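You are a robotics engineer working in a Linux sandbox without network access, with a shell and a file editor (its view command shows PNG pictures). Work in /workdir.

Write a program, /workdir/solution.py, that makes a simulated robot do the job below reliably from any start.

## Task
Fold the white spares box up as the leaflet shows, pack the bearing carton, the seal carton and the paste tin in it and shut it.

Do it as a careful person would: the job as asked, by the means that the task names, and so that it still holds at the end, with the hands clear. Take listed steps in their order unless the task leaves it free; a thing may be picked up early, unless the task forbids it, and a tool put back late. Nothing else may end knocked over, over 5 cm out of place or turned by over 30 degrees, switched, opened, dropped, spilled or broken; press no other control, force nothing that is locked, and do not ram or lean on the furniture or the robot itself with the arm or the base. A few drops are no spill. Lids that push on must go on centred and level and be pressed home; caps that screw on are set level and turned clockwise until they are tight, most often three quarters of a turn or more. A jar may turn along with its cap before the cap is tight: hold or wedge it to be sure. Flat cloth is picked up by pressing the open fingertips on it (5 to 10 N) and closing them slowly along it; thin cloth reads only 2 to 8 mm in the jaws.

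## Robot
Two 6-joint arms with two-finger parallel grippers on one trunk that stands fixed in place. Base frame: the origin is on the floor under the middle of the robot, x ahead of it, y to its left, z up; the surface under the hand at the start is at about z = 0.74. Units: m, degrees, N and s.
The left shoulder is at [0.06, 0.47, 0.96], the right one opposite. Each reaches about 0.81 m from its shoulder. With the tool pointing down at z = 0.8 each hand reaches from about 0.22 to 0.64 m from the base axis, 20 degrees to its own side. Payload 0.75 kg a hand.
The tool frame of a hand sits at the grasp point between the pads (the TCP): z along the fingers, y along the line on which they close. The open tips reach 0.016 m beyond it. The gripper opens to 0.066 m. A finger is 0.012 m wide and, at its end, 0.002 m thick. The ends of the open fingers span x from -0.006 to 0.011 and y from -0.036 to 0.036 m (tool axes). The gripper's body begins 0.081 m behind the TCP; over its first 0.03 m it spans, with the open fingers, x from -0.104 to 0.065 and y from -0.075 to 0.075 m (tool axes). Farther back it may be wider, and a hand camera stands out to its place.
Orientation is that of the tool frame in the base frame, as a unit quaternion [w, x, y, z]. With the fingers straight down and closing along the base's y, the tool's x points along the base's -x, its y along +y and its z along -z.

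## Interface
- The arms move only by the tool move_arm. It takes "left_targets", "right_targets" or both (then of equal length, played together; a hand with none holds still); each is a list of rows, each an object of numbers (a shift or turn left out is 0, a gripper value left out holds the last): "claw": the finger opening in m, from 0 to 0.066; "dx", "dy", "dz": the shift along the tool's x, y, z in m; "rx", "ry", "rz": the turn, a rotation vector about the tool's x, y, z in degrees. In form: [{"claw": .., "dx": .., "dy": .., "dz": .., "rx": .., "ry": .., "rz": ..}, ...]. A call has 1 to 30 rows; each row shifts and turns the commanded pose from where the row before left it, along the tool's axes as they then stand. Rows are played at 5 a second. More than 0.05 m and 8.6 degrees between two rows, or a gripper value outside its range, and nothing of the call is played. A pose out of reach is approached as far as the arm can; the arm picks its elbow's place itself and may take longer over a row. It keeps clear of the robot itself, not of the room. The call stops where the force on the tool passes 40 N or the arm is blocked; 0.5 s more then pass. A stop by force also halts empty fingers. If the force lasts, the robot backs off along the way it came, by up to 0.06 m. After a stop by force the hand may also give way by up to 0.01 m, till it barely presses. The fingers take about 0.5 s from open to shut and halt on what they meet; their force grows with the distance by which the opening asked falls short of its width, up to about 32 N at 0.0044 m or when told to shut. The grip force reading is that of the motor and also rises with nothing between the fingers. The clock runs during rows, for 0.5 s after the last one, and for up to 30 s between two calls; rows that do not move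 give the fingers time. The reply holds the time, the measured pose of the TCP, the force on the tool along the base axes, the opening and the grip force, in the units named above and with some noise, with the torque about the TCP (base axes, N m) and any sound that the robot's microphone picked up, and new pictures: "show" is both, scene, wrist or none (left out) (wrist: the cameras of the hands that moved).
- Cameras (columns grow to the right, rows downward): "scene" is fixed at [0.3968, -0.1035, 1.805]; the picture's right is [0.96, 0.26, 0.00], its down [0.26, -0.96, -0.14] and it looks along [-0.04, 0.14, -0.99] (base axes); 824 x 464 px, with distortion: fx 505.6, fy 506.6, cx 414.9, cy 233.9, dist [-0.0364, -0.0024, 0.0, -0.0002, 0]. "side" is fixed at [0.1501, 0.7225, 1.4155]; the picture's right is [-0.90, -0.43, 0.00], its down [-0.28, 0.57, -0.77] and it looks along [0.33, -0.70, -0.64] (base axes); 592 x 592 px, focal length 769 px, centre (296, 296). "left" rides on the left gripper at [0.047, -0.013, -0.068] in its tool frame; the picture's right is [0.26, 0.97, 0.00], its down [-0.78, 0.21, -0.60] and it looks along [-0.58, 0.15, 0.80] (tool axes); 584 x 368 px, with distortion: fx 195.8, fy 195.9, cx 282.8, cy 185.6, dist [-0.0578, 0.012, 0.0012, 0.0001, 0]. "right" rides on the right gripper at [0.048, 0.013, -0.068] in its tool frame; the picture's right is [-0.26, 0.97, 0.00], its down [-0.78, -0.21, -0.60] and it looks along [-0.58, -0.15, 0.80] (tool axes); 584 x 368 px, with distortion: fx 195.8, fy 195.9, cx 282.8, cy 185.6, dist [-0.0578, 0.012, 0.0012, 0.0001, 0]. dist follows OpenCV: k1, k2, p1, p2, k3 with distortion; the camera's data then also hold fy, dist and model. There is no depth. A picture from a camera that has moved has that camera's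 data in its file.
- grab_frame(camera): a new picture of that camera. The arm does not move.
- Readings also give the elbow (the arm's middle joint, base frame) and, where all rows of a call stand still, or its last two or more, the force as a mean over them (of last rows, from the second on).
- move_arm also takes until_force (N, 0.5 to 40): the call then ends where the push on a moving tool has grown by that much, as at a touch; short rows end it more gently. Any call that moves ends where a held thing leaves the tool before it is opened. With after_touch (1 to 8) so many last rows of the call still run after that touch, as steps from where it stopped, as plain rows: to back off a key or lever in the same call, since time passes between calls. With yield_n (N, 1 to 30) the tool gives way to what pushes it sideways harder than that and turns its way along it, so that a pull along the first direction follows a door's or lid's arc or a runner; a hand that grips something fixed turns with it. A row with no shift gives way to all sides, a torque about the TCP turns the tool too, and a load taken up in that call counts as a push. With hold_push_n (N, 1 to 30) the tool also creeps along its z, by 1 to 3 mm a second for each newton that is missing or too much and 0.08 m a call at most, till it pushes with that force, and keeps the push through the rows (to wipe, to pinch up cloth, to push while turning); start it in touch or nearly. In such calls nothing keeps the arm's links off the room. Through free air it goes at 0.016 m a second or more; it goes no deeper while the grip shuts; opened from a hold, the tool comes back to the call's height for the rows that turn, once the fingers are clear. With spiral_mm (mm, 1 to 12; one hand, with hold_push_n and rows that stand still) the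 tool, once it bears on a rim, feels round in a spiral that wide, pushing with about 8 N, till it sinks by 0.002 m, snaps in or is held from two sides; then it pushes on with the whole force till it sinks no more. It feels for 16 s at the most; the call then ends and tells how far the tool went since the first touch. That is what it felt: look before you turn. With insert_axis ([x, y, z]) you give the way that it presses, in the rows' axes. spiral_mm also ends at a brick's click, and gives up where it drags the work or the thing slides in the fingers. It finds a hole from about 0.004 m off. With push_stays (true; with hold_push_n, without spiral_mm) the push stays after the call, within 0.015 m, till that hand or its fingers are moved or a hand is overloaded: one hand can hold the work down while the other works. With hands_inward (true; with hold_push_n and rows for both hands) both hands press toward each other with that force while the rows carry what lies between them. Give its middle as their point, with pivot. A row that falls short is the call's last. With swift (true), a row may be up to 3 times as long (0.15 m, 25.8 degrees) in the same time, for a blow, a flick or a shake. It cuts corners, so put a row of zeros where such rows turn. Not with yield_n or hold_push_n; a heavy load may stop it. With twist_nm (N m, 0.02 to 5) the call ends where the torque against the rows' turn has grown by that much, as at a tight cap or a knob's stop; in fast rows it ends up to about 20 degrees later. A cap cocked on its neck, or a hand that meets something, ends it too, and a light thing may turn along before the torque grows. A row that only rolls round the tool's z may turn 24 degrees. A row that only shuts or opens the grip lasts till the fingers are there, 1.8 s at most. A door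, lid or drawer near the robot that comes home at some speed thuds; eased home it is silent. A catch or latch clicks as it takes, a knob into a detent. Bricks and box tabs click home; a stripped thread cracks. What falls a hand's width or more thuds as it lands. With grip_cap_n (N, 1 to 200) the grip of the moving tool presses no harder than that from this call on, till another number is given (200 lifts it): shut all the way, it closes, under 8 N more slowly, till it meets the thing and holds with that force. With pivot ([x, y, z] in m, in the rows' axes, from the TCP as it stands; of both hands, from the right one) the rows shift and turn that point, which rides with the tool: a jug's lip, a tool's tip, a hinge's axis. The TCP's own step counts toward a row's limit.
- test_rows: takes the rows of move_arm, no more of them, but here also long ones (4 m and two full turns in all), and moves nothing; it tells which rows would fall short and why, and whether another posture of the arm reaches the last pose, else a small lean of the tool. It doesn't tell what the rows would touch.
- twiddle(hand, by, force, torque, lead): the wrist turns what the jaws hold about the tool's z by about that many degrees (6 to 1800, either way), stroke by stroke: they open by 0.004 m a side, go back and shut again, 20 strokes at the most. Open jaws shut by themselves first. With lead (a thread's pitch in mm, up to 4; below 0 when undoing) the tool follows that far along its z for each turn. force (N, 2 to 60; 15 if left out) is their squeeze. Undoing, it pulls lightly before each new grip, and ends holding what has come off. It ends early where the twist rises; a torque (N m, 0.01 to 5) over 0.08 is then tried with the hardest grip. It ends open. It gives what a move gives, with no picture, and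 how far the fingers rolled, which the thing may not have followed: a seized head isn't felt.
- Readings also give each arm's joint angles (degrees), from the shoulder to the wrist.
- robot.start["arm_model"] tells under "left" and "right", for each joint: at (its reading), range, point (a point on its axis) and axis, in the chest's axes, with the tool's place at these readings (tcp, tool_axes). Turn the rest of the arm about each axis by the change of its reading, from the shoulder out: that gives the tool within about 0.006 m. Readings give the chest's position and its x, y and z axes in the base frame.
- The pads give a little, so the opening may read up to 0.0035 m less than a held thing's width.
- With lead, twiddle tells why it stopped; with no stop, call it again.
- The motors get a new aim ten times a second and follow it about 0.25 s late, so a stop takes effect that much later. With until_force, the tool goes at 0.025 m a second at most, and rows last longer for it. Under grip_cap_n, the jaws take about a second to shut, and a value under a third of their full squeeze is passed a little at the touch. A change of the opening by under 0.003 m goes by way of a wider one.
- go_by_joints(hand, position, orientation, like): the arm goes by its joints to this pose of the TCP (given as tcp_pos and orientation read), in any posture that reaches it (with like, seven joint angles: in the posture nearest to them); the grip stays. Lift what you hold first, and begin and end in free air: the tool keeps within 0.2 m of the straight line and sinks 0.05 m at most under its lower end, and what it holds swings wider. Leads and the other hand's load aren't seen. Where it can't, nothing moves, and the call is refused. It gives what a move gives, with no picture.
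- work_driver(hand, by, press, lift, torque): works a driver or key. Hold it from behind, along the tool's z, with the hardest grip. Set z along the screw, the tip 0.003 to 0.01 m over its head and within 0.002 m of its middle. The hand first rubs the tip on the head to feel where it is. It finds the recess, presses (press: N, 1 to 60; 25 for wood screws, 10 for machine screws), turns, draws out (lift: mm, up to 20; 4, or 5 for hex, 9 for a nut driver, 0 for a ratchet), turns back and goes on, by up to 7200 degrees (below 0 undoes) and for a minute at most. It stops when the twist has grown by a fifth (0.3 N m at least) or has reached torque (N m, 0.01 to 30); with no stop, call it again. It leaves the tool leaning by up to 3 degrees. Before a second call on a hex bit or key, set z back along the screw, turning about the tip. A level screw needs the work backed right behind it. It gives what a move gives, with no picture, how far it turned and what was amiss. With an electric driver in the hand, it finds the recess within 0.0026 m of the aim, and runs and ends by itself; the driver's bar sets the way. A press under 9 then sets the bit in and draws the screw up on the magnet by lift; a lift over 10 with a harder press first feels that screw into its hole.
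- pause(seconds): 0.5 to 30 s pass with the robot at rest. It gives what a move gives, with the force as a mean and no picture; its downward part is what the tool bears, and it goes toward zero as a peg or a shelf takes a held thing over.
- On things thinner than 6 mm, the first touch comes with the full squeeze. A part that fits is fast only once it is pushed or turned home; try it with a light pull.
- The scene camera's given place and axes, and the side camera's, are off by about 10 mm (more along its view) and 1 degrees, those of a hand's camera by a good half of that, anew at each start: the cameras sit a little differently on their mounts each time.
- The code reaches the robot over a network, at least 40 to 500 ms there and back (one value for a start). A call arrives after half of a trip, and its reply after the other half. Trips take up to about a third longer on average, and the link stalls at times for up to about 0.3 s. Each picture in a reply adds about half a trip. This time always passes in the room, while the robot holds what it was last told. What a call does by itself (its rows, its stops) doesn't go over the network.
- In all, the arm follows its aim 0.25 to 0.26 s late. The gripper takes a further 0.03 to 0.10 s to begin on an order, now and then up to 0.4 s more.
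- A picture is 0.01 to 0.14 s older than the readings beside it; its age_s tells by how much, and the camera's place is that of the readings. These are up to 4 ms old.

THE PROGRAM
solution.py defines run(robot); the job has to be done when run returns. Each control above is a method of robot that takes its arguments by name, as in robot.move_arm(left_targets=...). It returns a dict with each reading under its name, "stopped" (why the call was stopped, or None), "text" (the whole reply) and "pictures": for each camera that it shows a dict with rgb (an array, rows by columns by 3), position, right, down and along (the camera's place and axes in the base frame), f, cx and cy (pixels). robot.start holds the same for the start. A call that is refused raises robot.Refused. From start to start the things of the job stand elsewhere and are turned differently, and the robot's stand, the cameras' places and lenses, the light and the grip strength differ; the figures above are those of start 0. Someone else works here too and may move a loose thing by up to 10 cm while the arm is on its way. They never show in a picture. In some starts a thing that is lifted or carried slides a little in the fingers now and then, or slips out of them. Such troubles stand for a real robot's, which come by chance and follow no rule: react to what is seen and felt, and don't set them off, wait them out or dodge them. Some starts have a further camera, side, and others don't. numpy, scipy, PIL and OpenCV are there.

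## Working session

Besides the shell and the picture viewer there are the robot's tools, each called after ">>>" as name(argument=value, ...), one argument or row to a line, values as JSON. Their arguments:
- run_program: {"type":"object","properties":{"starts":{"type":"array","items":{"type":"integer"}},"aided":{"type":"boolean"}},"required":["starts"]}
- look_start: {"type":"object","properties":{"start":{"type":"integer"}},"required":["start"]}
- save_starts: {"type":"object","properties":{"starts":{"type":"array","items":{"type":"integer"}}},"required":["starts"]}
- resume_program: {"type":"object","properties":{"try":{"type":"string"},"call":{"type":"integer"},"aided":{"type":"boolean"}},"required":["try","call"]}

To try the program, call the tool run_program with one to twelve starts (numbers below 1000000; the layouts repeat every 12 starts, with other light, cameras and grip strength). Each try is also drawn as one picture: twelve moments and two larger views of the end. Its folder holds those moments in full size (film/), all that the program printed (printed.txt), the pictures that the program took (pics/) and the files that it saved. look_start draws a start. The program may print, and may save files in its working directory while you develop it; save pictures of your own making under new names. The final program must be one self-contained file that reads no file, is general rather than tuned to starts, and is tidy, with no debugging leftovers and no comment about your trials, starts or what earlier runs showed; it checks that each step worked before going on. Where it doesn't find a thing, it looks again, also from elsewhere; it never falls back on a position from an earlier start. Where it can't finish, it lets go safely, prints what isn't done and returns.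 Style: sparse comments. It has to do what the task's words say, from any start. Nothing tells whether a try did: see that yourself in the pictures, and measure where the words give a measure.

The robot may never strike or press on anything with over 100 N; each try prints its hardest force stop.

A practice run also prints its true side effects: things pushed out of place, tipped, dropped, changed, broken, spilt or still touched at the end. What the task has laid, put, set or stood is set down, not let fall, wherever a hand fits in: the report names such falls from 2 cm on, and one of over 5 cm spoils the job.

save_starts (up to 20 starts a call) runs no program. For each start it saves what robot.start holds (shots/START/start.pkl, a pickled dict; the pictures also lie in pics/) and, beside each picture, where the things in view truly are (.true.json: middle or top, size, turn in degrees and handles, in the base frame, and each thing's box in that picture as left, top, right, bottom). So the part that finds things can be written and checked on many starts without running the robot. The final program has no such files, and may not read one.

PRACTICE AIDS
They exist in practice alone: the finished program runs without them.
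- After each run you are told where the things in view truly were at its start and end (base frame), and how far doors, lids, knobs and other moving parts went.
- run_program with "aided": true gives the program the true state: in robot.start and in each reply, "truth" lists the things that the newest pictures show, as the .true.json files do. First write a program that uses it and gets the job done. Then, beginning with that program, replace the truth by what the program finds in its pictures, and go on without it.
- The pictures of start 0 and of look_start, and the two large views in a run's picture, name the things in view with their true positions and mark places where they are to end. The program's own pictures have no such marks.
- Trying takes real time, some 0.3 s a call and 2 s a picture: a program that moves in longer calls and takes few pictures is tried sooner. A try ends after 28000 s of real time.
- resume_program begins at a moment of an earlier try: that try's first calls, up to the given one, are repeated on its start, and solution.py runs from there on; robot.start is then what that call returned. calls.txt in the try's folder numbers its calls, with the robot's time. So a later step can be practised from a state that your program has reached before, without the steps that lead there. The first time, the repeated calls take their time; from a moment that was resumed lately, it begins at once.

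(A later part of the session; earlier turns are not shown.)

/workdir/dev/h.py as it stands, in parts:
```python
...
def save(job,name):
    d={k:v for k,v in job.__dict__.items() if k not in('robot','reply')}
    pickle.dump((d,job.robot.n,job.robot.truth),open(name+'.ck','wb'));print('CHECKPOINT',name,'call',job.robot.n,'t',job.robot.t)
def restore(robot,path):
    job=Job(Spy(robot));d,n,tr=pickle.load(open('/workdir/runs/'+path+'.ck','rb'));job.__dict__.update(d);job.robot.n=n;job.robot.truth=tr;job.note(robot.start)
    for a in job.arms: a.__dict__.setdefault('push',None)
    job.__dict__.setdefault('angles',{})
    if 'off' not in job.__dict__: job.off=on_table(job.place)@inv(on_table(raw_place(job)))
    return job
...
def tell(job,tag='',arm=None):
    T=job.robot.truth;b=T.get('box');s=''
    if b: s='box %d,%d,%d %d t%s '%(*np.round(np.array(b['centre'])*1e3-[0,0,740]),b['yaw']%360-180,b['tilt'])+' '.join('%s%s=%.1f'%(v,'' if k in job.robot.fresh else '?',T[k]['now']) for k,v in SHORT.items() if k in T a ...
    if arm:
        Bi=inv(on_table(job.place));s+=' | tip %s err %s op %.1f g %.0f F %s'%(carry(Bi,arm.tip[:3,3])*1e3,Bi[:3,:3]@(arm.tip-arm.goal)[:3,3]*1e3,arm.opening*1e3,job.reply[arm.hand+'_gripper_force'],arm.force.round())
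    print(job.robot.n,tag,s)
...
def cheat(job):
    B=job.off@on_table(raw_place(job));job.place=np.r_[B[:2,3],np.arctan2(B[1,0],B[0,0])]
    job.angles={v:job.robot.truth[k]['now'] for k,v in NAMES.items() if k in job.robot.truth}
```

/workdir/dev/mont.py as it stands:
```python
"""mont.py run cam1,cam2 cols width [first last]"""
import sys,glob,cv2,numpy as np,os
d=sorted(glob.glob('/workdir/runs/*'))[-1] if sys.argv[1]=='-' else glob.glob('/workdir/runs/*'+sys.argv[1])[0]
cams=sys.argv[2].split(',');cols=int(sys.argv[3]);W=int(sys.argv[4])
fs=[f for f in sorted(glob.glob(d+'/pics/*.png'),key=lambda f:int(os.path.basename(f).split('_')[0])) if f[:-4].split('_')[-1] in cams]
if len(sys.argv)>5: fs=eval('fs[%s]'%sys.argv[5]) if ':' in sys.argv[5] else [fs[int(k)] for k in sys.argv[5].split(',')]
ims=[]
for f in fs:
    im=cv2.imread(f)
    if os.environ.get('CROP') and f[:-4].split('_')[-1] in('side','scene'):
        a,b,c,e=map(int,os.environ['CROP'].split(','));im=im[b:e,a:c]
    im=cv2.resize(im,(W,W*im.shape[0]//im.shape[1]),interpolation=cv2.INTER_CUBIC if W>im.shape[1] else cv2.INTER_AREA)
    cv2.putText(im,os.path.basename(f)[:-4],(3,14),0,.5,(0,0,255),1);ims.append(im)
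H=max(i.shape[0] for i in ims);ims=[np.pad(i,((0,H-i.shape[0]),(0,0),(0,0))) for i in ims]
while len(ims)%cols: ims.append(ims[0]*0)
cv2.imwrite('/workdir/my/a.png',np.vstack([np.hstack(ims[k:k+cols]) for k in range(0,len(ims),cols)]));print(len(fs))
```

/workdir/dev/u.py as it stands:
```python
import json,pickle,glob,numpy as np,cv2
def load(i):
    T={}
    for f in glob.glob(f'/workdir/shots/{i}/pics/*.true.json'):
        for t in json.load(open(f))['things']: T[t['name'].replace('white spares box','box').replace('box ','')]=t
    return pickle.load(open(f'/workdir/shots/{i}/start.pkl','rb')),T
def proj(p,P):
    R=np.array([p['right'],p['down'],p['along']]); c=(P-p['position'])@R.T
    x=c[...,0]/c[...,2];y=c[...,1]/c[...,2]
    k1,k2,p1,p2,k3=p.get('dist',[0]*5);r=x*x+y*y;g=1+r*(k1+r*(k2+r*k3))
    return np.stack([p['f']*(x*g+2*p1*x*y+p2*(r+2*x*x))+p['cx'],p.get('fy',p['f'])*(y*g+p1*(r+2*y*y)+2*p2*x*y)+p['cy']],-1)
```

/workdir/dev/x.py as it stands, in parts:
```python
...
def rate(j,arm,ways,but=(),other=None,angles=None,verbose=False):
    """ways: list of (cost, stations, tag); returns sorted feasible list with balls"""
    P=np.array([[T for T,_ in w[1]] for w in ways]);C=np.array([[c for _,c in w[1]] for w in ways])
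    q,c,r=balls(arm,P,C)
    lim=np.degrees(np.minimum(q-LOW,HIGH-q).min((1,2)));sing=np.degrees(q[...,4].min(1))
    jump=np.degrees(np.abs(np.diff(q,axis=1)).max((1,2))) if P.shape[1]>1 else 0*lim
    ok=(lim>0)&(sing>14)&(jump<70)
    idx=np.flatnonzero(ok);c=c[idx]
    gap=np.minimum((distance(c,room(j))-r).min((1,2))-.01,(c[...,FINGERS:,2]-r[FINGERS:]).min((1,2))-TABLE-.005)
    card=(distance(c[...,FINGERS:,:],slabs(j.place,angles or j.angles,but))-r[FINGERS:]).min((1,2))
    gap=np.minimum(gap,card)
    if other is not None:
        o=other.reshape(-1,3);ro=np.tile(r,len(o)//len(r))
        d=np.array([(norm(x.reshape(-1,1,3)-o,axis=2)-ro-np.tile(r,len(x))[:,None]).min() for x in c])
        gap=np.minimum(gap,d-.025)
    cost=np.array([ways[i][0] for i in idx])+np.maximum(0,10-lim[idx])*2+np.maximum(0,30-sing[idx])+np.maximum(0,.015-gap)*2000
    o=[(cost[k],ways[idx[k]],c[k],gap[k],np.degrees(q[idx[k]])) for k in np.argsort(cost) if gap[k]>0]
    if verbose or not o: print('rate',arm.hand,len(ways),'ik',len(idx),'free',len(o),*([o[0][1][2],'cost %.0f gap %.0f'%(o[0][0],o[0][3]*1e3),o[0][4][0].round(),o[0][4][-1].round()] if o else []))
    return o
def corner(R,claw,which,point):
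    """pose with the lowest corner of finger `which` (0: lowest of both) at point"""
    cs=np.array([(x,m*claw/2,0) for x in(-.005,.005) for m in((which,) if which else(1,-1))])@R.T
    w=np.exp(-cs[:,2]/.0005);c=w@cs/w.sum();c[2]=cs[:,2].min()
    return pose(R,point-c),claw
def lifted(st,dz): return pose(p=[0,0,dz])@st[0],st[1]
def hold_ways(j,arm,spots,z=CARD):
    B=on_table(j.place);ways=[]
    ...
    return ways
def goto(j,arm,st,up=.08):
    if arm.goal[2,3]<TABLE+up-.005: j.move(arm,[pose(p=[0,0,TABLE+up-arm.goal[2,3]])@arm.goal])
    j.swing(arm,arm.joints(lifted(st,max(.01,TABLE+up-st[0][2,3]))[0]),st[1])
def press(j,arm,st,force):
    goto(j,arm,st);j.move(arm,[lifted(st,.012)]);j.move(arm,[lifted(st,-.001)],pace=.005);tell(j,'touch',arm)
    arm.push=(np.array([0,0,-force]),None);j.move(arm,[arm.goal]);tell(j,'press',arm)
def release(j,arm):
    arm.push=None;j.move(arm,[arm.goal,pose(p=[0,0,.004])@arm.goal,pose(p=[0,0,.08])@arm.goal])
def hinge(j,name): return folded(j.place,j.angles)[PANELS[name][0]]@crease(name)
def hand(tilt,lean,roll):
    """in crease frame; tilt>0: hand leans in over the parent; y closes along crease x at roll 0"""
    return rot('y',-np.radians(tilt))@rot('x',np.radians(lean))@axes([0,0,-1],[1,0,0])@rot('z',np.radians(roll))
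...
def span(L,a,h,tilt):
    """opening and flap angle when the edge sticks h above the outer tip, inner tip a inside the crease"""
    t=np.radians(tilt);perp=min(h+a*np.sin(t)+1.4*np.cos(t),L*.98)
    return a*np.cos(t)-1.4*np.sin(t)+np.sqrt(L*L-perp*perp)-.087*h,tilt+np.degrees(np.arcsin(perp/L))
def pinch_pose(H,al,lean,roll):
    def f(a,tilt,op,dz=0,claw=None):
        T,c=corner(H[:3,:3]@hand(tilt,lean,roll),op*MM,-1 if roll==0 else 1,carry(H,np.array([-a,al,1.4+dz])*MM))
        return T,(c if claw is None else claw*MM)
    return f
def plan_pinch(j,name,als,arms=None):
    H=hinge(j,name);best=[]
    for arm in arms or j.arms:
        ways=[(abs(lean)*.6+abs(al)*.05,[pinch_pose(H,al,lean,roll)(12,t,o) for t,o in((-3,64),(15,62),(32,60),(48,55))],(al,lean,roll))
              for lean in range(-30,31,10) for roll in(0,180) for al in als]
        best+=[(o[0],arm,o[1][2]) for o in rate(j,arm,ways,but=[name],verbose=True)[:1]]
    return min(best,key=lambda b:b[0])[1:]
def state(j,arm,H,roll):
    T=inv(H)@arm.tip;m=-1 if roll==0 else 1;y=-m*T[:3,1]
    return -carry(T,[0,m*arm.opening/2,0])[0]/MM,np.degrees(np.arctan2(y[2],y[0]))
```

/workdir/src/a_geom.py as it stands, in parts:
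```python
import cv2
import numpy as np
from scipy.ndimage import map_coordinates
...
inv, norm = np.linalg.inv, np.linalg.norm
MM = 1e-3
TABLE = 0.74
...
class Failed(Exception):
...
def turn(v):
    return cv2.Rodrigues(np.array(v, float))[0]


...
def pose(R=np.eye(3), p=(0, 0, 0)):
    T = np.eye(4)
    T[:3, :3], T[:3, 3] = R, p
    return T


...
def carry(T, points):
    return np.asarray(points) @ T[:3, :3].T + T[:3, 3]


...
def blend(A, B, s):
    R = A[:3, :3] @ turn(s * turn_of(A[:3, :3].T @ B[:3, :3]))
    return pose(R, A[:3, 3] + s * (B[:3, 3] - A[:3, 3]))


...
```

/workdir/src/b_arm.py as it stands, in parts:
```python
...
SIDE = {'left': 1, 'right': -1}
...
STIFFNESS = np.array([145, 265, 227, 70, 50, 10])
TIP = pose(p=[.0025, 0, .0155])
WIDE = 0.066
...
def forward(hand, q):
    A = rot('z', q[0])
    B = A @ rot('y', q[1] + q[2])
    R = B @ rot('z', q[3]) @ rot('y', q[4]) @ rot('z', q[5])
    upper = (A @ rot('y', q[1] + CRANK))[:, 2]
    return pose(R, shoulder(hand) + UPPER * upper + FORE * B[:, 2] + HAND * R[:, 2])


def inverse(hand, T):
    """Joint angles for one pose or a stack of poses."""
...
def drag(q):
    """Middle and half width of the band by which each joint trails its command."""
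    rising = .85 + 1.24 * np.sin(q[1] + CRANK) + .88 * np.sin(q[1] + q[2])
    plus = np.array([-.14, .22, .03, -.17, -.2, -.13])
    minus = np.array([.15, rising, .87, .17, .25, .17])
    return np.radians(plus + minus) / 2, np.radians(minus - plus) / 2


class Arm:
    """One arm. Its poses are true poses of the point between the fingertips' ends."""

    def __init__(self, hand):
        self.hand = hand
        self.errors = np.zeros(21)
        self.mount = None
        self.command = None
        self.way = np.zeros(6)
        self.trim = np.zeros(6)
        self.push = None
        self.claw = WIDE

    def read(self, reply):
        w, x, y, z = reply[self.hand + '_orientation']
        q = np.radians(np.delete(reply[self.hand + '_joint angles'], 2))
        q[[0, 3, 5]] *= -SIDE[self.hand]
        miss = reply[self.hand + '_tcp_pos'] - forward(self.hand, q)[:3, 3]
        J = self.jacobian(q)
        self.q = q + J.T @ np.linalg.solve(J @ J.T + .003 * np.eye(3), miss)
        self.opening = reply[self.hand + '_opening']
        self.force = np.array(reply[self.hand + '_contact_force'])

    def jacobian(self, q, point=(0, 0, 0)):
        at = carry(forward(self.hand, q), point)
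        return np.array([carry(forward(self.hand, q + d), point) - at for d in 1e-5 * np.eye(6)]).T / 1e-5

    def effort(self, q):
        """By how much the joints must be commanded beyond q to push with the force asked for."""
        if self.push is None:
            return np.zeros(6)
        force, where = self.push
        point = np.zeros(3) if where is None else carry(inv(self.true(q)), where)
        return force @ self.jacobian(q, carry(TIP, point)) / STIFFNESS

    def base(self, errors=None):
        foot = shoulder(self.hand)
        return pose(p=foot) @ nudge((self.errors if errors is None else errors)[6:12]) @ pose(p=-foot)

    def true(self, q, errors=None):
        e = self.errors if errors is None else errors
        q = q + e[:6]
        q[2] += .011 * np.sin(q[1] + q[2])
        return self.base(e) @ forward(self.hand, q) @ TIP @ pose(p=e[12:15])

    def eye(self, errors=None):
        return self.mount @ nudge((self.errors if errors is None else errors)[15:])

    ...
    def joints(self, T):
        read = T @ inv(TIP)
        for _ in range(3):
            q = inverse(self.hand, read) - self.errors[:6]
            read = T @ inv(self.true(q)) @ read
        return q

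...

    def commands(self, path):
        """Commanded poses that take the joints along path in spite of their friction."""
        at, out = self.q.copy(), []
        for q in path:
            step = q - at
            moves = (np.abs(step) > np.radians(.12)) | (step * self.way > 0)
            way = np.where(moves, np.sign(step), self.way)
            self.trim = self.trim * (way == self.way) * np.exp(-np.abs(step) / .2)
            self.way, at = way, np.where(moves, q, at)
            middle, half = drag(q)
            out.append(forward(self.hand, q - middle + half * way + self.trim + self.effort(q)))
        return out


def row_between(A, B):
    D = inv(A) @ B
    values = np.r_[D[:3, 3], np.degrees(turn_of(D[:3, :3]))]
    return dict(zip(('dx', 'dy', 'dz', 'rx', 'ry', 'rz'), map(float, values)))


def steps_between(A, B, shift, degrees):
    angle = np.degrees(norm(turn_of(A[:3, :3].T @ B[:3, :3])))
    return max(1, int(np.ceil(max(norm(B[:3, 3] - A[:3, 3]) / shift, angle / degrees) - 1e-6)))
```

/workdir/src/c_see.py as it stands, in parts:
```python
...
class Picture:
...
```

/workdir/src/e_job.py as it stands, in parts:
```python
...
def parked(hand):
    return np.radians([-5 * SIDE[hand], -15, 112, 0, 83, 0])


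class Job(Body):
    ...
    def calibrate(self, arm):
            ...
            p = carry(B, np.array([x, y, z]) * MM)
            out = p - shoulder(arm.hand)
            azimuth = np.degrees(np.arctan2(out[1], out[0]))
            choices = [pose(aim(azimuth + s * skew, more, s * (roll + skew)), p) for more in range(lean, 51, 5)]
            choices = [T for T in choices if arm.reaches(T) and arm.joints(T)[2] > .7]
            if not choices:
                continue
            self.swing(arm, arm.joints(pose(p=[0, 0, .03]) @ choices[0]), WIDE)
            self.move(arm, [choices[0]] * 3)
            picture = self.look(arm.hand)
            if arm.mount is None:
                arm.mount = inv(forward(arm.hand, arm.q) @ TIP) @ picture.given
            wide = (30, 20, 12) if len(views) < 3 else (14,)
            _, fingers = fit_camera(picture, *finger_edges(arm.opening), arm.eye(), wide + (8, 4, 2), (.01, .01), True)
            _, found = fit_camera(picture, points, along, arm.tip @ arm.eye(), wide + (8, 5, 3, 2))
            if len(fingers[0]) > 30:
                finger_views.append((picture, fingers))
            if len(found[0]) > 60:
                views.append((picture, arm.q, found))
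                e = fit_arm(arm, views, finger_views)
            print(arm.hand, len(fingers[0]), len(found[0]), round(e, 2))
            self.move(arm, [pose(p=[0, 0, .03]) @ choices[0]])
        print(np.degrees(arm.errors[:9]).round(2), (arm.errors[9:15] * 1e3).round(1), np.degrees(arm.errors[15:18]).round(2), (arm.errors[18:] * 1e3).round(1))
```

```bash
cd /workdir
python3 - <<'E'
s=open('src/b_arm.py').read()
a=s.index('    def effort(');b=s.index('    def base(')
s=s[:a]+'''    def effort(self, q, step):
        """By how much the joints must be commanded beyond q to push as the step asks."""
        if not step.push.any():
            return np.zeros(6)
        return step.push @ self.jacobian(q, carry(TIP, step.spot)) / STIFFNESS

'''+s[b:]
a=s.index('    def commands(');b=s.index('def row_between')
s=s[:a]+'''    def commands(self, steps):
        """Commanded poses that take the joints through the steps in spite of their friction."""
        at, out = self.joints(self.step.pose) if self.step.push.any() else self.q, []
        for step in steps:
            q = self.joints(step.pose)
            change, effort = q - at, self.effort(q, step)
            way = np.sign(effort) if norm(step.push) > norm(self.step.push) + 4 else self.way
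            moves = (np.abs(change) > np.radians(.4 if effort.any() else .12)) | (change * way > 0)
            way = np.where(moves, np.sign(change), way)
            self.trim = self.trim * (way == self.way) * np.exp(-np.abs(change) / .2)
            self.way, self.step, at = way, step, np.where(moves, q, at)
            middle, half = drag(q)
            out.append(forward(self.hand, q - middle + half * way + self.trim + effort))
        return out


'''+s[b:]
s=s.replace("        self.push = None\n        self.claw = WIDE\n","        self.step = Step(np.eye(4), WIDE)\n        self.claw = WIDE\n")
s=s.replace('''class Arm:''','''class Step(NamedTuple):
    """A pose of the fingertips, the opening asked for, and a force to exert at a spot of the hand."""
    pose: np.ndarray
    claw: float
    push: np.ndarray = np.zeros(3)
    spot: np.ndarray = np.zeros(3)

    def shifted(self, by):
        return self._replace(pose=pose(p=by) @ self.pose)

    def raised(self, by):
        return self.shifted([0, 0, by])

    def pressing(self, force):
        return self._replace(push=np.array([0, 0, -force]))

    def opened(self, claw):
        return self._replace(claw=claw)

    def toward(self, other, s):
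        return Step(blend(self.pose, other.pose, s), other.claw, self.push + s * (other.push - self.push), other.spot)


class Arm:''')
open('src/b_arm.py','w').write(s)
s=open('src/a_geom.py').read()
s=s.replace("import cv2\n","from itertools import product\nfrom typing import NamedTuple\n\nimport cv2\n")
open('src/a_geom.py','w').write(s)
s=open('src/e_job.py').read()
s=s.replace("self.move(arm, [choices[0]] * 3)","self.move(arm, [Step(choices[0], WIDE)] * 3)").replace("[pose(p=[0, 0, .03]) @ choices[0]]","[arm.step.raised(.03)]")
open('src/e_job.py','w').write(s)
s=open('dev/h.py').read()
s=s.replace("a.__dict__.setdefault('push',None)","a.__dict__.setdefault('step',Step(a.__dict__.get('goal'),a.claw))").replace("arm.goal","arm.step.pose")
open('dev/h.py','w').write(s)
E
cat > src/d_move.py <<'E'
# ---------------------------------------------------------------- moving

class Body:
    def __init__(self, robot):
        self.robot = robot
        self.left, self.right = self.arms = Arm('left'), Arm('right')
        self.heard = ''
        self.note(robot.start)

    def note(self, reply):
        self.reply = reply
        for arm in self.arms:
            arm.read(reply)
        return reply

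    def jump(self, arm, q):
        """Goes by joints; afterwards the commanded pose is known exactly."""
        T = forward(arm.hand, q - drag(q)[0])
        x, y, z, w = Rotation.from_matrix(T[:3, :3]).as_quat()
        like = np.degrees(q)
        like[[0, 3, 5]] *= -SIDE[arm.hand]
        self.note(self.robot.go_by_joints(hand=arm.hand, position=T[:3, 3].tolist(),
                                          orientation=[float(v) for v in (w, x, y, z)],
                                          like=np.insert(like, 2, 0).tolist()))
        arm.command, arm.step = T, Step(arm.true(q), arm.claw)
        arm.way, arm.trim = np.zeros(6), np.zeros(6)

    def play(self, paths, **options):
        """paths: for each arm that moves, equally many steps."""
        poses = {arm: [arm.command] + arm.commands(steps) for arm, steps in paths.items()}
        rows = {arm: [] for arm in paths}
        for k in range(len(next(iter(paths.values())))):
            n = max(steps_between(p[k], p[k + 1], .048, 8.4) for p in poses.values())
            for arm, p in poses.items():
                between = [blend(p[k], p[k + 1], i / n) for i in range(n + 1)]
                claw = float(np.clip(paths[arm][k].claw, 0, WIDE))
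                for A, B in zip(between, between[1:]):
                    rows[arm].append(row_between(A, B))
                    if claw != arm.claw:
                        rows[arm][-1]['claw'] = arm.claw = claw
        for k in range(0, len(next(iter(rows.values()))), 30):
            targets = {arm.hand + '_targets': part[k:k + 30] for arm, part in rows.items()}
            if self.note(self.robot.move_arm(**targets, **options))['stopped']:
                for arm in paths:
                    arm.command, arm.step = forward(arm.hand, arm.q), Step(arm.tip, arm.claw)
                    arm.way, arm.trim = np.zeros(6), np.zeros(6)
                raise Failed('an arm was stopped: ' + self.reply['stopped'])

    def move(self, arm, stations, pace=.015, degrees=6, **options):
        """Straight lines through the stations."""
        steps = []
        for a, b in zip([arm.step] + stations, stations):
            n = steps_between(a.pose, b.pose, pace, degrees)
            steps += [a.toward(b, (k + 1) / n) for k in range(n)]
        self.play({arm: steps}, **options)

    def swing(self, arm, q, claw):
        start = arm.joints(arm.step.pose)
        n = int(np.max(np.abs(q - start) / np.radians([4, 4, 5, 7, 7, 7]))) + 1
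        self.play({arm: [Step(arm.true(start + (q - start) * (k + 1) / n), claw) for k in range(n)]})

    def settle(self, arm, within=.001, tries=3):
        q = arm.joints(arm.step.pose)
        for _ in range(tries):
            if norm((arm.tip - arm.step.pose)[:3, 3]) < within:
                break
            short = q - arm.q
            arm.trim = arm.trim + short * (short * arm.way > 0)
            self.play({arm: [arm.step]})

    def grip(self, arm, claw, **options):
        arm.claw, arm.step = claw, arm.step.opened(claw)
        self.note(self.robot.move_arm(**{arm.hand + '_targets': [{'claw': float(claw)}]}, **options))

    def look(self, camera):
        return Picture(self.robot.grab_frame(camera=camera)['pictures'][camera])


E
python3 - <<'E'
s=open('/workdir/dev/x.py').read()
s=s.replace("P=np.array([[T for T,_ in w[1]] for w in ways]);C=np.array([[c for _,c in w[1]] for w in ways])","P=np.array([[s.pose for s in w[1]] for w in ways]);C=np.array([[s.claw for s in w[1]] for w in ways])")
s=s.replace("    return pose(R,point-c),claw\ndef lifted(st,dz): return pose(p=[0,0,dz])@st[0],st[1]\n","    return Step(pose(R,point-c),claw,spot=c@R)\n")
a=s.index('def goto');b=s.index('def hinge')
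s=s[:a]+'''def goto(j,arm,st,up=.08):
    z=arm.step.pose[2,3]
    if z<TABLE+up-.005: j.move(arm,[arm.step.raised(TABLE+up-z)])
    j.swing(arm,arm.joints(st.raised(max(.01,TABLE+up-st.pose[2,3])).pose),st.claw)
def park(j,arm):
    goto(j,arm,Step(arm.true(parked(arm.hand)),WIDE));j.jump(arm,parked(arm.hand))
def press(j,arm,st,force):
    goto(j,arm,st);j.move(arm,[st.raised(.012)]);j.move(arm,[st.raised(-.001),st.raised(-.001).pressing(force)],pace=.005);tell(j,'press',arm)
def release(j,arm):
    s=arm.step.pressing(0);j.move(arm,[s,s.raised(.004),s.raised(.08)])
'''+s[b:]
a=s.index('def pinch_pose');b=s.index('def plan_pinch')
s=s[:a]+'''def pinch_pose(H,al,lean,roll):
    def f(a,tilt,op,dz=0,claw=None,N=0):
        s=corner(H[:3,:3]@hand(tilt,lean,roll),op*MM,-1 if roll==0 else 1,carry(H,np.array([-a,al,1.4+dz])*MM)).pressing(N)
        return s if claw is None else s.opened(claw*MM)
    return f
'''+s[b:]
open('/workdir/dev/x.py','w').write(s)
E
cat > solution.py <<'E'
import sys; sys.path.insert(0,'/workdir/dev')
from x import *
def run(robot):
    j=restore(robot,'005_start4/cal')
    for h in j.arms: j.jump(h,parked(h.hand))
    for name,L,N,cap in (('side+',50.5,16,12),('side-',50.5,16,12)):
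        j.look('scene');cheat(j)
        arm,(al,lean,roll)=plan_pinch(j,name,(-60,-30,0,30,60))
        def T(tag):
            cheat(j);tell(j,tag+' a=%.1f t=%.1f'%state(j,arm,hinge(j,name),roll),arm)
        for rnd in range(4):
            cheat(j);H=hinge(j,name);f=pinch_pose(H,al,lean,roll);th=np.radians(j.angles[name]);flat=th<.1
            e=L*np.cos(th)+1.4*np.sin(th);h=-1.4 if flat else L*np.sin(th)-1.4*np.cos(th)-1.4
            a=3 if flat else min(61-e,16);op=a+e+3;t0=-2.9 if flat else 0;c=0 if flat else 28
            if rnd==0: goto(j,arm,f(a,t0,op))
            j.move(arm,[f(a,t0,op,max(12,h+8)),f(a,t0,op,12)]);j.move(arm,[f(a,t0,op,-1),f(a,t0,op,-1,N=N if flat else 12)],pace=.005);T('press')
            j.move(arm,[f(a,t0,span(L,a,h,t0)[0],-1,c,N if flat else 12)]*5,grip_cap_n=8 if flat else 6);T('close')
            for t in (4,15,30,40,48):
                o,p=span(L,a,h,t)
                j.move(arm,[f(a,t,max(o,c),-1,c,np.interp(t,[15,35],[N,8]) if flat else 12)],degrees=3,grip_cap_n=cap if flat else 7);T('t%d %.1f %.0f'%(t,o,p))
                if j.angles[name]<t-8: break
            j.look('side')
            o=min(arm.opening/MM+14,66)
            j.move(arm,[f(a,t-20,o,-1,N=6),f(a,t-20,o,4),f(a,0,o,max(h,0)+35)],grip_cap_n=200);T('up');j.look('scene')
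            if j.angles[name]>80: break
        park(j,arm)
    save(j,'sides')
E
```

```text
(no output)
```

>>> resume_program(
  try="005_start4",
  call=62,
  aided=true,
)

```text
start 4: the program crashed; ended at 151 s after 42 calls; force stops 1, the hardest at 40 N; side effects: spares box is still touched; picture: runs/015_start4/film.png
truly, at the start (base frame, m): white spares box middle [0.407, -0.038, 0.741], turned -168.0 degrees; bearing carton middle [0.426, 0.224, 0.749], turned -112.0 degrees; white spares box inside top [0.408, -0.04, 0.743], turned -168.0 degrees; seal carton middle [0.584, 0.336, 0.749], turned 152.0 degrees; paste tin middle [0.33, 0.27, 0.749], turned -89.0 degrees; white spares box right side middle [0.297, -0.061, 0.741], turned to 0.0 degrees (shut 90.0, open 0.0); white spares box right front ear middle [0.276, 0.044, 0.741], turned to -0.0 degrees (shut 90.0, open 0.0); white spares box front wall middle [0.385, 0.067, 0.741], turned to -0.0 degrees (shut 90.0, open 0.0); white spares box right back ear middle [0.319, -0.165, 0.741], turned to 0.0 degrees (shut 90.0, open 0.0); white spares box wall top middle [0.379, 0.095, 0.741], turned to -0.0 degrees (shut 90.0, open 0.0); white spares box inner wall middle [0.374, 0.123, 0.741], turned to -0.0 degrees (shut 90.0, open 0.0); white spares box back wall middle [0.429, -0.143, 0.741], turned to -0.0 degrees (shut 90.0, open 0.0); white spares box left side middle [0.517, -0.015, 0.741], turned to 0.0 degrees (shut 90.0, open 0.0); white spares box left front ear middle [0.495, 0.09, 0.741], turned to -0.0 degrees (shut 90.0, open 0.0); white spares box right lid wing middle [0.351, -0.267, 0.741], turned to 0.0 degrees (shut 90.0, open 0.0); white spares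 box left back ear middle [0.539, -0.119, 0.741], turned to 0.0 degrees (shut 90.0, open 0.0)
truly, at the end (base frame, m): white spares box middle [0.464, -0.009, 0.741], turned -170.0 degrees; bearing carton middle [0.426, 0.224, 0.749], turned -112.0 degrees; white spares box inside top [0.465, -0.01, 0.743], turned -170.0 degrees; seal carton middle [0.584, 0.336, 0.749], turned 152.0 degrees; paste tin middle [0.33, 0.27, 0.749], turned -89.0 degrees; white spares box left side middle [0.575, 0.01, 0.742], turned to 0.8 degrees (shut 90.0, open 0.0); white spares box back wall middle [0.482, -0.114, 0.742], turned to 0.1 degrees (shut 90.0, open 0.0); white spares box left back ear middle [0.593, -0.095, 0.742], turned to 0.6 degrees (shut 90.0, open 0.0); white spares box front wall middle [0.446, 0.097, 0.742], turned to 0.5 degrees (shut 90.0, open 0.0); white spares box right side middle [0.354, -0.028, 0.742], turned to 0.6 degrees (shut 90.0, open 0.0); white spares box left front ear middle [0.557, 0.116, 0.742], turned to 0.5 degrees (shut 90.0, open 0.0); white spares box right back ear middle [0.372, -0.133, 0.742], turned to 0.3 degrees (shut 90.0, open 0.0); white spares box wall top middle [0.441, 0.126, 0.742], turned to -0.1 degrees (shut 90.0, open 0.0); white spares box lid middle [0.5, -0.215, 0.742], turned to -0.0 degrees (shut 90.0, open 0.0); white spares box left lid wing middle [0.6, -0.201, 0.742], turned to 0.2 degrees (shut 90.0, open 0.0); white spares box inner wall middle [0.437, 0.154, 0.742], turned to -0.1 degrees (shut 90.0, open 0.0)
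truly, parts that move: white spares box right side turns from 90 (shut) to 0 (open) degrees: 0 at the start, -0.7 to 0.6 on the way, 0.6 at the end; white spares box right front ear turns from 90 (shut) to 0 (open) degrees: -0 at the start, -0 to 0.9 on the way, 0.9 at the end; white spares box front wall turns from 90 (shut) to 0 (open) degrees: -0 at the start, -0 to 0.5 on the way, 0.5 at the end; white spares box right back ear turns from 90 (shut) to 0 (open) degrees: 0 at the start, 0 to 0.4 on the way, 0.3 at the end; white spares box wall top turns from 90 (shut) to 0 (open) degrees: -0 at the start, -0.1 to 0.2 on the way, -0.1 at the end; white spares box inner wall turns from 90 (shut) to 0 (open) degrees: -0 at the start, -0.1 to 0.1 on the way, -0.1 at the end; white spares box back wall turns from 90 (shut) to 0 (open) degrees: -0 at the start, -0.3 to 0.1 on the way, 0.1 at the end; white spares box left side turns from 90 (shut) to 0 (open) degrees: 0 at the start, 0 to 0.8 on the way, 0.8 at the end
Traceback (most recent call last):
  File "solution.py", line 16, in run
    j.move(arm,[f(a,t0,op,max(12,h+8)),f(a,t0,op,12)]);j.move(arm,[f(a,t0,op,-1),f(a,t0,op,-1,N=N if flat else 12)],pace=.005);T('press')
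    ~~~~~~^^^^^^^^^^^^^^^^^^^^^^^^^^^^^^^^^^^^^^^^^^^^
  File "/workdir/src/d_move.py", line 55, in move
    self.play({arm: steps}, **options)
    ~~~~~~~~~^^^^^^^^^^^^^^^^^^^^^^^^^
  File "/workdir/src/d_move.py", line 47, in play
    raise Failed('an arm was stopped: ' + self.reply['stopped'])
h.Failed: an arm was stopped: stopped in row 9 (right hand): the force on the tool passed its limit at 40 N (the readings are from after the stop); the commanded pose is now the measured one
```

```bash
cd /workdir && dev/l | sed 's/tip \[[^]]*\]//'; python3 dev/mont.py - side 4 450
```

```text
== /workdir/runs/015_start4
rate left 70 ik 4 free 4 (60, -20, 0) cost 21 gap 23 [-39.  61.  51. -19.  59.  44.] [-55.  49.  86.  85.  34. -44.]
rate right 70 ik 0 free 0
   [67] left hand out of reach, approached as far as the arm can: row 6 (row 6: joint 2 at its end (1 is at the shoulder); short by 0.033 m and 5.0 degrees)
   [68] left hand out of reach, approached as far as the arm can: row 4 (row 4: the arm would meet the robot's body; short by 0.045 m and 6.0 degrees)
68 press a=275.7 t=13.5 box 377,-56,2 11 t0  |  err [-314.8 -157.4   -0.6] op 55.9 g 0 F [ 6. -8.  3.]
   [69] left hand out of reach, approached as far as the arm can: row 1 (row 1: the arm would meet the robot's body; short by 0.045 m and 7.0 degrees)
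69 close a=268.3 t=13.0 box 377,-56,2 11 t0  |  err [-313.5 -156.2   -3. ] op 32.0 g 0 F [-4. 14.  3.]
   [70] left hand out of reach, approached as far as the arm can: row 1 (row 1: the arm would meet the robot's body; short by 0.045 m and 7.0 degrees)
70 t4 53.5 4 a=260.6 t=13.2 box 377,-56,2 11 t0  |  err [-313.1 -156.3   -6.3] op 8.0 g 0 F [ 1. -0.  2.]
   [71] left hand out of reach, approached as far as the arm can: row 1 (row 1: the arm would meet the robot's body; short by 0.046 m and 7.0 degrees)
71 t15 53.2 16 a=257.8 t=13.0 box 377,-56,2 11 t0  |  err [-311.4 -155.2  -13.5] op 0.0 g 0 F [-0.  5.  2.]
   [73] left hand out of reach, approached as far as the arm can: row 1 (row 1: the arm would meet the robot's body; short by 0.046 m and 7.0 degrees)
73 up a=262.4 t=12.9 box 377,-56,2 11 t0  |  err [-293.5 -154.4  -42.7] op 14.0 g 0 F [-5. 16.  2.]
   [75] left hand out of reach, approached as far as the arm can: row 1 (row 1: the arm would meet the robot's body; short by 0.045 m and 7.0 degrees)
   [76] left hand out of reach, approached as far as the arm can: row 1 (row 1: the arm would meet the robot's body; short by 0.047 m and 7.0 degrees)
76 press a=275.8 t=12.9 box 377,-56,2 11 t0  |  err [-283.3 -140.3   -5.5] op 56.4 g 0 F [0. 3. 3.]
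   [77] left hand out of reach, approached as far as the arm can: row 1 (row 1: the arm would meet the robot's body; short by 0.048 m and 7.0 degrees)
77 close a=270.6 t=12.9 box 377,-56,2 11 t0  |  err [-281.6 -140.1   -5.8] op 40.9 g 0 F [-7. 19.  2.]
   [78] left hand out of reach, approached as far as the arm can: row 1 (row 1: the arm would meet the robot's body; short by 0.046 m and 7.0 degrees)
78 t4 53.5 4 a=260.4 t=13.1 box 377,-56,2 11 t0  |  err [-281.5 -140.5   -8.4] op 7.8 g 0 F [-1.  6.  2.]
   [79] left hand out of reach, approached as far as the arm can: row 1 (row 1: the arm would meet the robot's body; short by 0.047 m and 7.0 degrees)
79 t15 53.2 16 a=257.8 t=13.0 box 377,-56,2 11 t0  |  err [-280.1 -140.5  -13.4] op 0.0 g 0 F [-0.  4.  1.]
   [81] left hand out of reach, approached as far as the arm can: row 1 (row 1: the arm would meet the robot's body; short by 0.048 m and 7.0 degrees)
81 up a=262.2 t=13.1 box 377,-56,2 11 t0  |  err [-261.8 -140.4  -42.8] op 14.0 g 0 F [0. 3. 2.]
   [83] left hand out of reach, approached as far as the arm can: row 1 (row 1: the arm would meet the robot's body; short by 0.044 m and 7.0 degrees)
   [84] left hand out of reach, approached as far as the arm can: row 1 (row 1: the arm would meet the robot's body; short by 0.046 m and 7.0 degrees)
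84 press a=276.0 t=13.0 box 377,-56,2 11 t0  |  err [-283.5 -140.7   -5.4] op 56.6 g 0 F [ 5. -6.  2.]
   [85] left hand out of reach, approached as far as the arm can: row 1 (row 1: the arm would meet the robot's body; short by 0.048 m and 7.0 degrees)
85 close a=268.7 t=13.1 box 377,-56,2 11 t0  |  err [-282.2 -140.9   -5.5] op 33.1 g 0 F [ 3. -5.  2.]
   [86] left hand out of reach, approached as far as the arm can: row 1 (row 1: the arm would meet the robot's body; short by 0.047 m and 7.0 degrees)
86 t4 53.5 4 a=258.2 t=12.9 box 377,-56,2 11 t0  |  err [-281.7 -140.6   -9.1] op 0.5 g 0 F [ 1. -0.  1.]
   [87] left hand out of reach, approached as far as the arm can: row 1 (row 1: the arm would meet the robot's body; short by 0.047 m and 7.0 degrees)
87 t15 53.2 16 a=258.1 t=12.9 box 377,-56,2 11 t0  |  err [-280.2 -140.6  -14.2] op 0.5 g 0 F [-6. 18.  3.]
   [89] left hand out of reach, approached as far as the arm can: row 1 (row 1: the arm would meet the robot's body; short by 0.046 m and 7.0 degrees)
89 up a=262.3 t=12.6 box 377,-56,2 11 t0  |  err [-262.  -140.   -43.8] op 14.5 g 0 F [-8. 19.  3.]
   [91] left hand out of reach, approached as far as the arm can: row 1 (row 1: the arm would meet the robot's body; short by 0.045 m and 7.0 degrees)
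   [92] left hand out of reach, approached as far as the arm can: row 1 (row 1: the arm would meet the robot's body; short by 0.046 m and 7.0 degrees)
92 press a=275.9 t=12.8 box 377,-56,2 11 t0  |  err [-283.3 -140.3   -6.2] op 56.8 g 0 F [-3.  9.  3.]
   [93] left hand out of reach, approached as far as the arm can: row 1 (row 1: the arm would meet the robot's body; short by 0.048 m and 7.0 degrees)
93 close a=268.5 t=12.5 box 377,-56,2 11 t0  |  err [-281.8 -139.9   -6.1] op 33.6 g 0 F [-6. 19.  3.]
   [94] left hand out of reach, approached as far as the arm can: row 1 (row 1: the arm would meet the robot's body; short by 0.047 m and 7.0 degrees)
94 t4 53.5 4 a=262.0 t=12.8 box 377,-56,2 11 t0  |  err [-281.2 -140.4  -10.5] op 13.8 g 0 F [1. 5. 1.]
   [95] left hand out of reach, approached as far as the arm can: row 1 (row 1: the arm would meet the robot's body; short by 0.047 m and 7.0 degrees)
95 t15 53.2 16 a=258.2 t=12.6 box 377,-56,2 11 t0  |  err [-280.4 -139.6  -15.9] op 0.0 g 16 F [-1.  7.  2.]
   [97] left hand out of reach, approached as far as the arm can: row 1 (row 1: the arm would meet the robot's body; short by 0.048 m and 7.0 degrees)
97 up a=262.3 t=12.3 box 377,-56,2 11 t0  |  err [-261.9 -139.2  -45.3] op 14.0 g 0 F [-6. 17.  2.]
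   [99] left hand out of reach, approached as far as the arm can: row 1 (row 1: the arm would meet the robot's body; short by 0.044 m and 7.0 degrees)
   [100] left hand out of reach, approached as far as the arm can: row 1 (row 1: the arm would meet the robot's body; short by 0.043 m and 7.0 degrees)
rate left 70 ik 14 free 2 (30, 30, 0) cost 69 gap 1 [ -64.   49.   78.  -14.   26. -156.] [ -48.   68.   48.  -60.   73. -140.]
rate right 70 ik 30 free 30 (60, -10, 180) cost 9 gap 19 [ 52.  31. 111.  10.  31. 126.] [ 39.  59.  64.  31.  97. 119.]
   [104] right hand out of reach, approached as far as the arm can: row 8 (row 8: joint 6 at its end (1 is at the shoulder); short by 0.033 m and 8.0 degrees)
   [104] stops so far: 1, the hardest at 40 N
   [104] stopped in row 9 (right hand): the force on the tool passed its limit at 40 N (the readings are from after the stop); the commanded pose is now the measured one
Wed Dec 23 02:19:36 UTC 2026
4
```

```bash
cd /workdir && python3 - <<'E'
s=open('src/d_move.py').read()
s=s.replace("""        for k in range(0, len(next(iter(rows.values()))), 30):""","""        for arm in paths:
            arm.command = poses[arm][-1]
        for k in range(0, len(next(iter(rows.values()))), 30):""")
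open('src/d_move.py','w').write(s)
s=open('dev/h.py').read()
s=s.replace("            return r\n        return g","            s.bad=s.__dict__.get('bad',0)+('out of reach' in r['text'])\n            assert s.bad<4\n            return r\n        return g")
open('dev/h.py','w').write(s)
E
cat > dev/dry.py <<'E'
"""dry run of solution.py on a kinematic stub"""
import sys,runpy,json,glob
sys.path.insert(0,'/workdir/dev')
from h import *
from u import load
class Fake:
    Refused=RuntimeError
    def __init__(s,i):
        s.s,_=load(i);s.truth=[t for f in glob.glob(f'/workdir/shots/{i}/pics/*.true.json') for t in json.load(open(f))['things']]
        s.T={h:forward(h,parked(h)) for h in SIDE};s.q={h:parked(h) for h in SIDE};s.c={h:WIDE for h in SIDE};s.t=0;s.start=s.reply()
    def reply(s):
        r=dict(t=s.t,text='t:',stopped=None,truth=s.truth,pictures=s.s['pictures'])
        for h in SIDE:
            q=s.q[h];d=np.degrees(q);d[[0,3,5]]*=-SIDE[h]
            r.update({h+'_orientation':[1,0,0,0],h+'_joint angles':np.insert(d,2,0),h+'_tcp_pos':forward(h,q)[:3,3],h+'_opening':s.c[h],h+'_contact_force':[0,0,0],h+'_moment':[0,0,0],h+'_gripper_force':0})
        return r
    def follow(s,h):
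        c=inverse(h,s.T[h]);m,w=drag(c);s.q[h]=np.clip(s.q[h],c+m-w,c+m+w)
    def move_arm(s,**k):
        for h in SIDE:
            for w in k.get(h+'_targets',[]):
                s.T[h]=s.T[h]@pose(turn(np.radians([w.get(a,0) for a in('rx','ry','rz')])),[w.get(a,0) for a in('dx','dy','dz')]);s.c[h]=w.get('claw',s.c[h]);s.t+=.2;s.follow(h)
        return s.reply()
    def go_by_joints(s,hand,position,orientation,like):
        s.T[hand]=pose(Rotation.from_quat(np.roll(orientation,-1)).as_matrix(),position);s.follow(hand);return s.reply()
    def grab_frame(s,camera): return s.reply()
    def pause(s,seconds): return s.reply()
import io,contextlib
b=io.StringIO()
try:
    with contextlib.redirect_stdout(b): runpy.run_path('/workdir/solution.py')['run'](Fake(int(sys.argv[1]) if len(sys.argv)>1 else 4))
finally: print('\n'.join(b.getvalue().split('\n')[-int(os.environ.get('N',4)):]))
E
python3 dev/dry.py; rm -f *.ck
```

```text
132 t15 53.2 16 a=-30.8 t=16.6 box 407,-38,1 12 t0  | tip [-117.3  -62.8   -5.3] err [ -8.3  -7.4 -14.9] op 0.0 g 0 F [0 0 0]
134 up a=3.0 t=-0.0 box 407,-38,1 12 t0  | tip [-90.5 -55.4  38.7] err [0.  0.  0.1] op 14.0 g 0 F [0 0 0]
CHECKPOINT sides call 138 t 61.20000000000033
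```

>>> resume_program(
  try="005_start4",
  call=62,
  aided=true,
)

```text
start 4: the program ran to its end; ended at 231 s after 87 calls; force stops 0; side effects: none; picture: runs/016_start4/film.png
truly, at the start (base frame, m): white spares box middle [0.407, -0.038, 0.741], turned -168.0 degrees; bearing carton middle [0.426, 0.224, 0.749], turned -112.0 degrees; white spares box inside top [0.408, -0.04, 0.743], turned -168.0 degrees; seal carton middle [0.584, 0.336, 0.749], turned 152.0 degrees; paste tin middle [0.33, 0.27, 0.749], turned -89.0 degrees; white spares box right side middle [0.297, -0.061, 0.741], turned to 0.0 degrees (shut 90.0, open 0.0); white spares box right front ear middle [0.276, 0.044, 0.741], turned to -0.0 degrees (shut 90.0, open 0.0); white spares box front wall middle [0.385, 0.067, 0.741], turned to -0.0 degrees (shut 90.0, open 0.0); white spares box right back ear middle [0.319, -0.165, 0.741], turned to 0.0 degrees (shut 90.0, open 0.0); white spares box wall top middle [0.379, 0.095, 0.741], turned to -0.0 degrees (shut 90.0, open 0.0); white spares box inner wall middle [0.374, 0.123, 0.741], turned to -0.0 degrees (shut 90.0, open 0.0); white spares box back wall middle [0.429, -0.143, 0.741], turned to -0.0 degrees (shut 90.0, open 0.0); white spares box left side middle [0.517, -0.015, 0.741], turned to 0.0 degrees (shut 90.0, open 0.0); white spares box left front ear middle [0.495, 0.09, 0.741], turned to -0.0 degrees (shut 90.0, open 0.0); white spares box right lid wing middle [0.351, -0.267, 0.741], turned to 0.0 degrees (shut 90.0, open 0.0); white spares box left back ear middle [0.539, -0.119, 0.741], turned to 0.0 degrees (shut 90.0, open 0.0)
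truly, at the end (base frame, m): white spares box middle [0.42, -0.035, 0.742], turned -165.0 degrees; bearing carton middle [0.426, 0.224, 0.749], turned -112.0 degrees; white spares box inside top [0.42, -0.037, 0.743], turned -165.0 degrees; seal carton middle [0.584, 0.336, 0.749], turned 152.0 degrees; paste tin middle [0.33, 0.27, 0.749], turned -89.0 degrees; push cap middle [0.4, -0.555, 0.746], turned -90.0 degrees; bumper roller middle [0.355, -0.63, 0.749], turned -90.0 degrees; push cap middle [0.49, -0.555, 0.746], turned -90.0 degrees; white spares box right lid wing middle [0.377, -0.267, 0.742], turned to 0.0 degrees (shut 90.0, open 0.0); axle nut middle [0.445, -0.615, 0.747], turned -90.0 degrees; white spares box lid flap middle [0.5, -0.331, 0.742], turned to 0.0 degrees (shut 90.0, open 0.0); white spares box lid middle [0.475, -0.237, 0.741], turned to 0.0 degrees (shut 90.0, open 0.0); axle spacer middle [0.355, -0.705, 0.744], turned -90.0 degrees; white spares box right back ear middle [0.353, -0.164, 0.764], turned to 0.1 degrees (shut 90.0, open 0.0); sealed bearing middle [0.445, -0.69, 0.744], turned -90.0 degrees; drive wheel middle [0.56, -0.65, 0.761], turned -90.0 degrees
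truly, parts that move: white spares box right side turns from 90 (shut) to 0 (open) degrees: 0 at the start, 0 to 116.8 on the way, 63.2 at the end; white spares box right front ear turns from 90 (shut) to 0 (open) degrees: -0 at the start, -0 to 0.2 on the way, 0.2 at the end; white spares box front wall turns from 90 (shut) to 0 (open) degrees: -0 at the start, -0 to 0.5 on the way, 0.5 at the end; white spares box right back ear turns from 90 (shut) to 0 (open) degrees: 0 at the start, 0 to 0.1 on the way, 0.1 at the end; white spares box wall top turns from 90 (shut) to 0 (open) degrees: -0 at the start, -0.1 to -0 on the way, -0.1 at the end; white spares box inner wall turns from 90 (shut) to 0 (open) degrees: -0 at the start, -0.1 to -0 on the way, -0.1 at the end; white spares box back wall turns from 90 (shut) to 0 (open) degrees: -0 at the start, -0 to 0.3 on the way, -0 at the end; white spares box left side turns from 90 (shut) to 0 (open) degrees: 0 at the start, 0 to 7.4 on the way, 0.4 at the end
```

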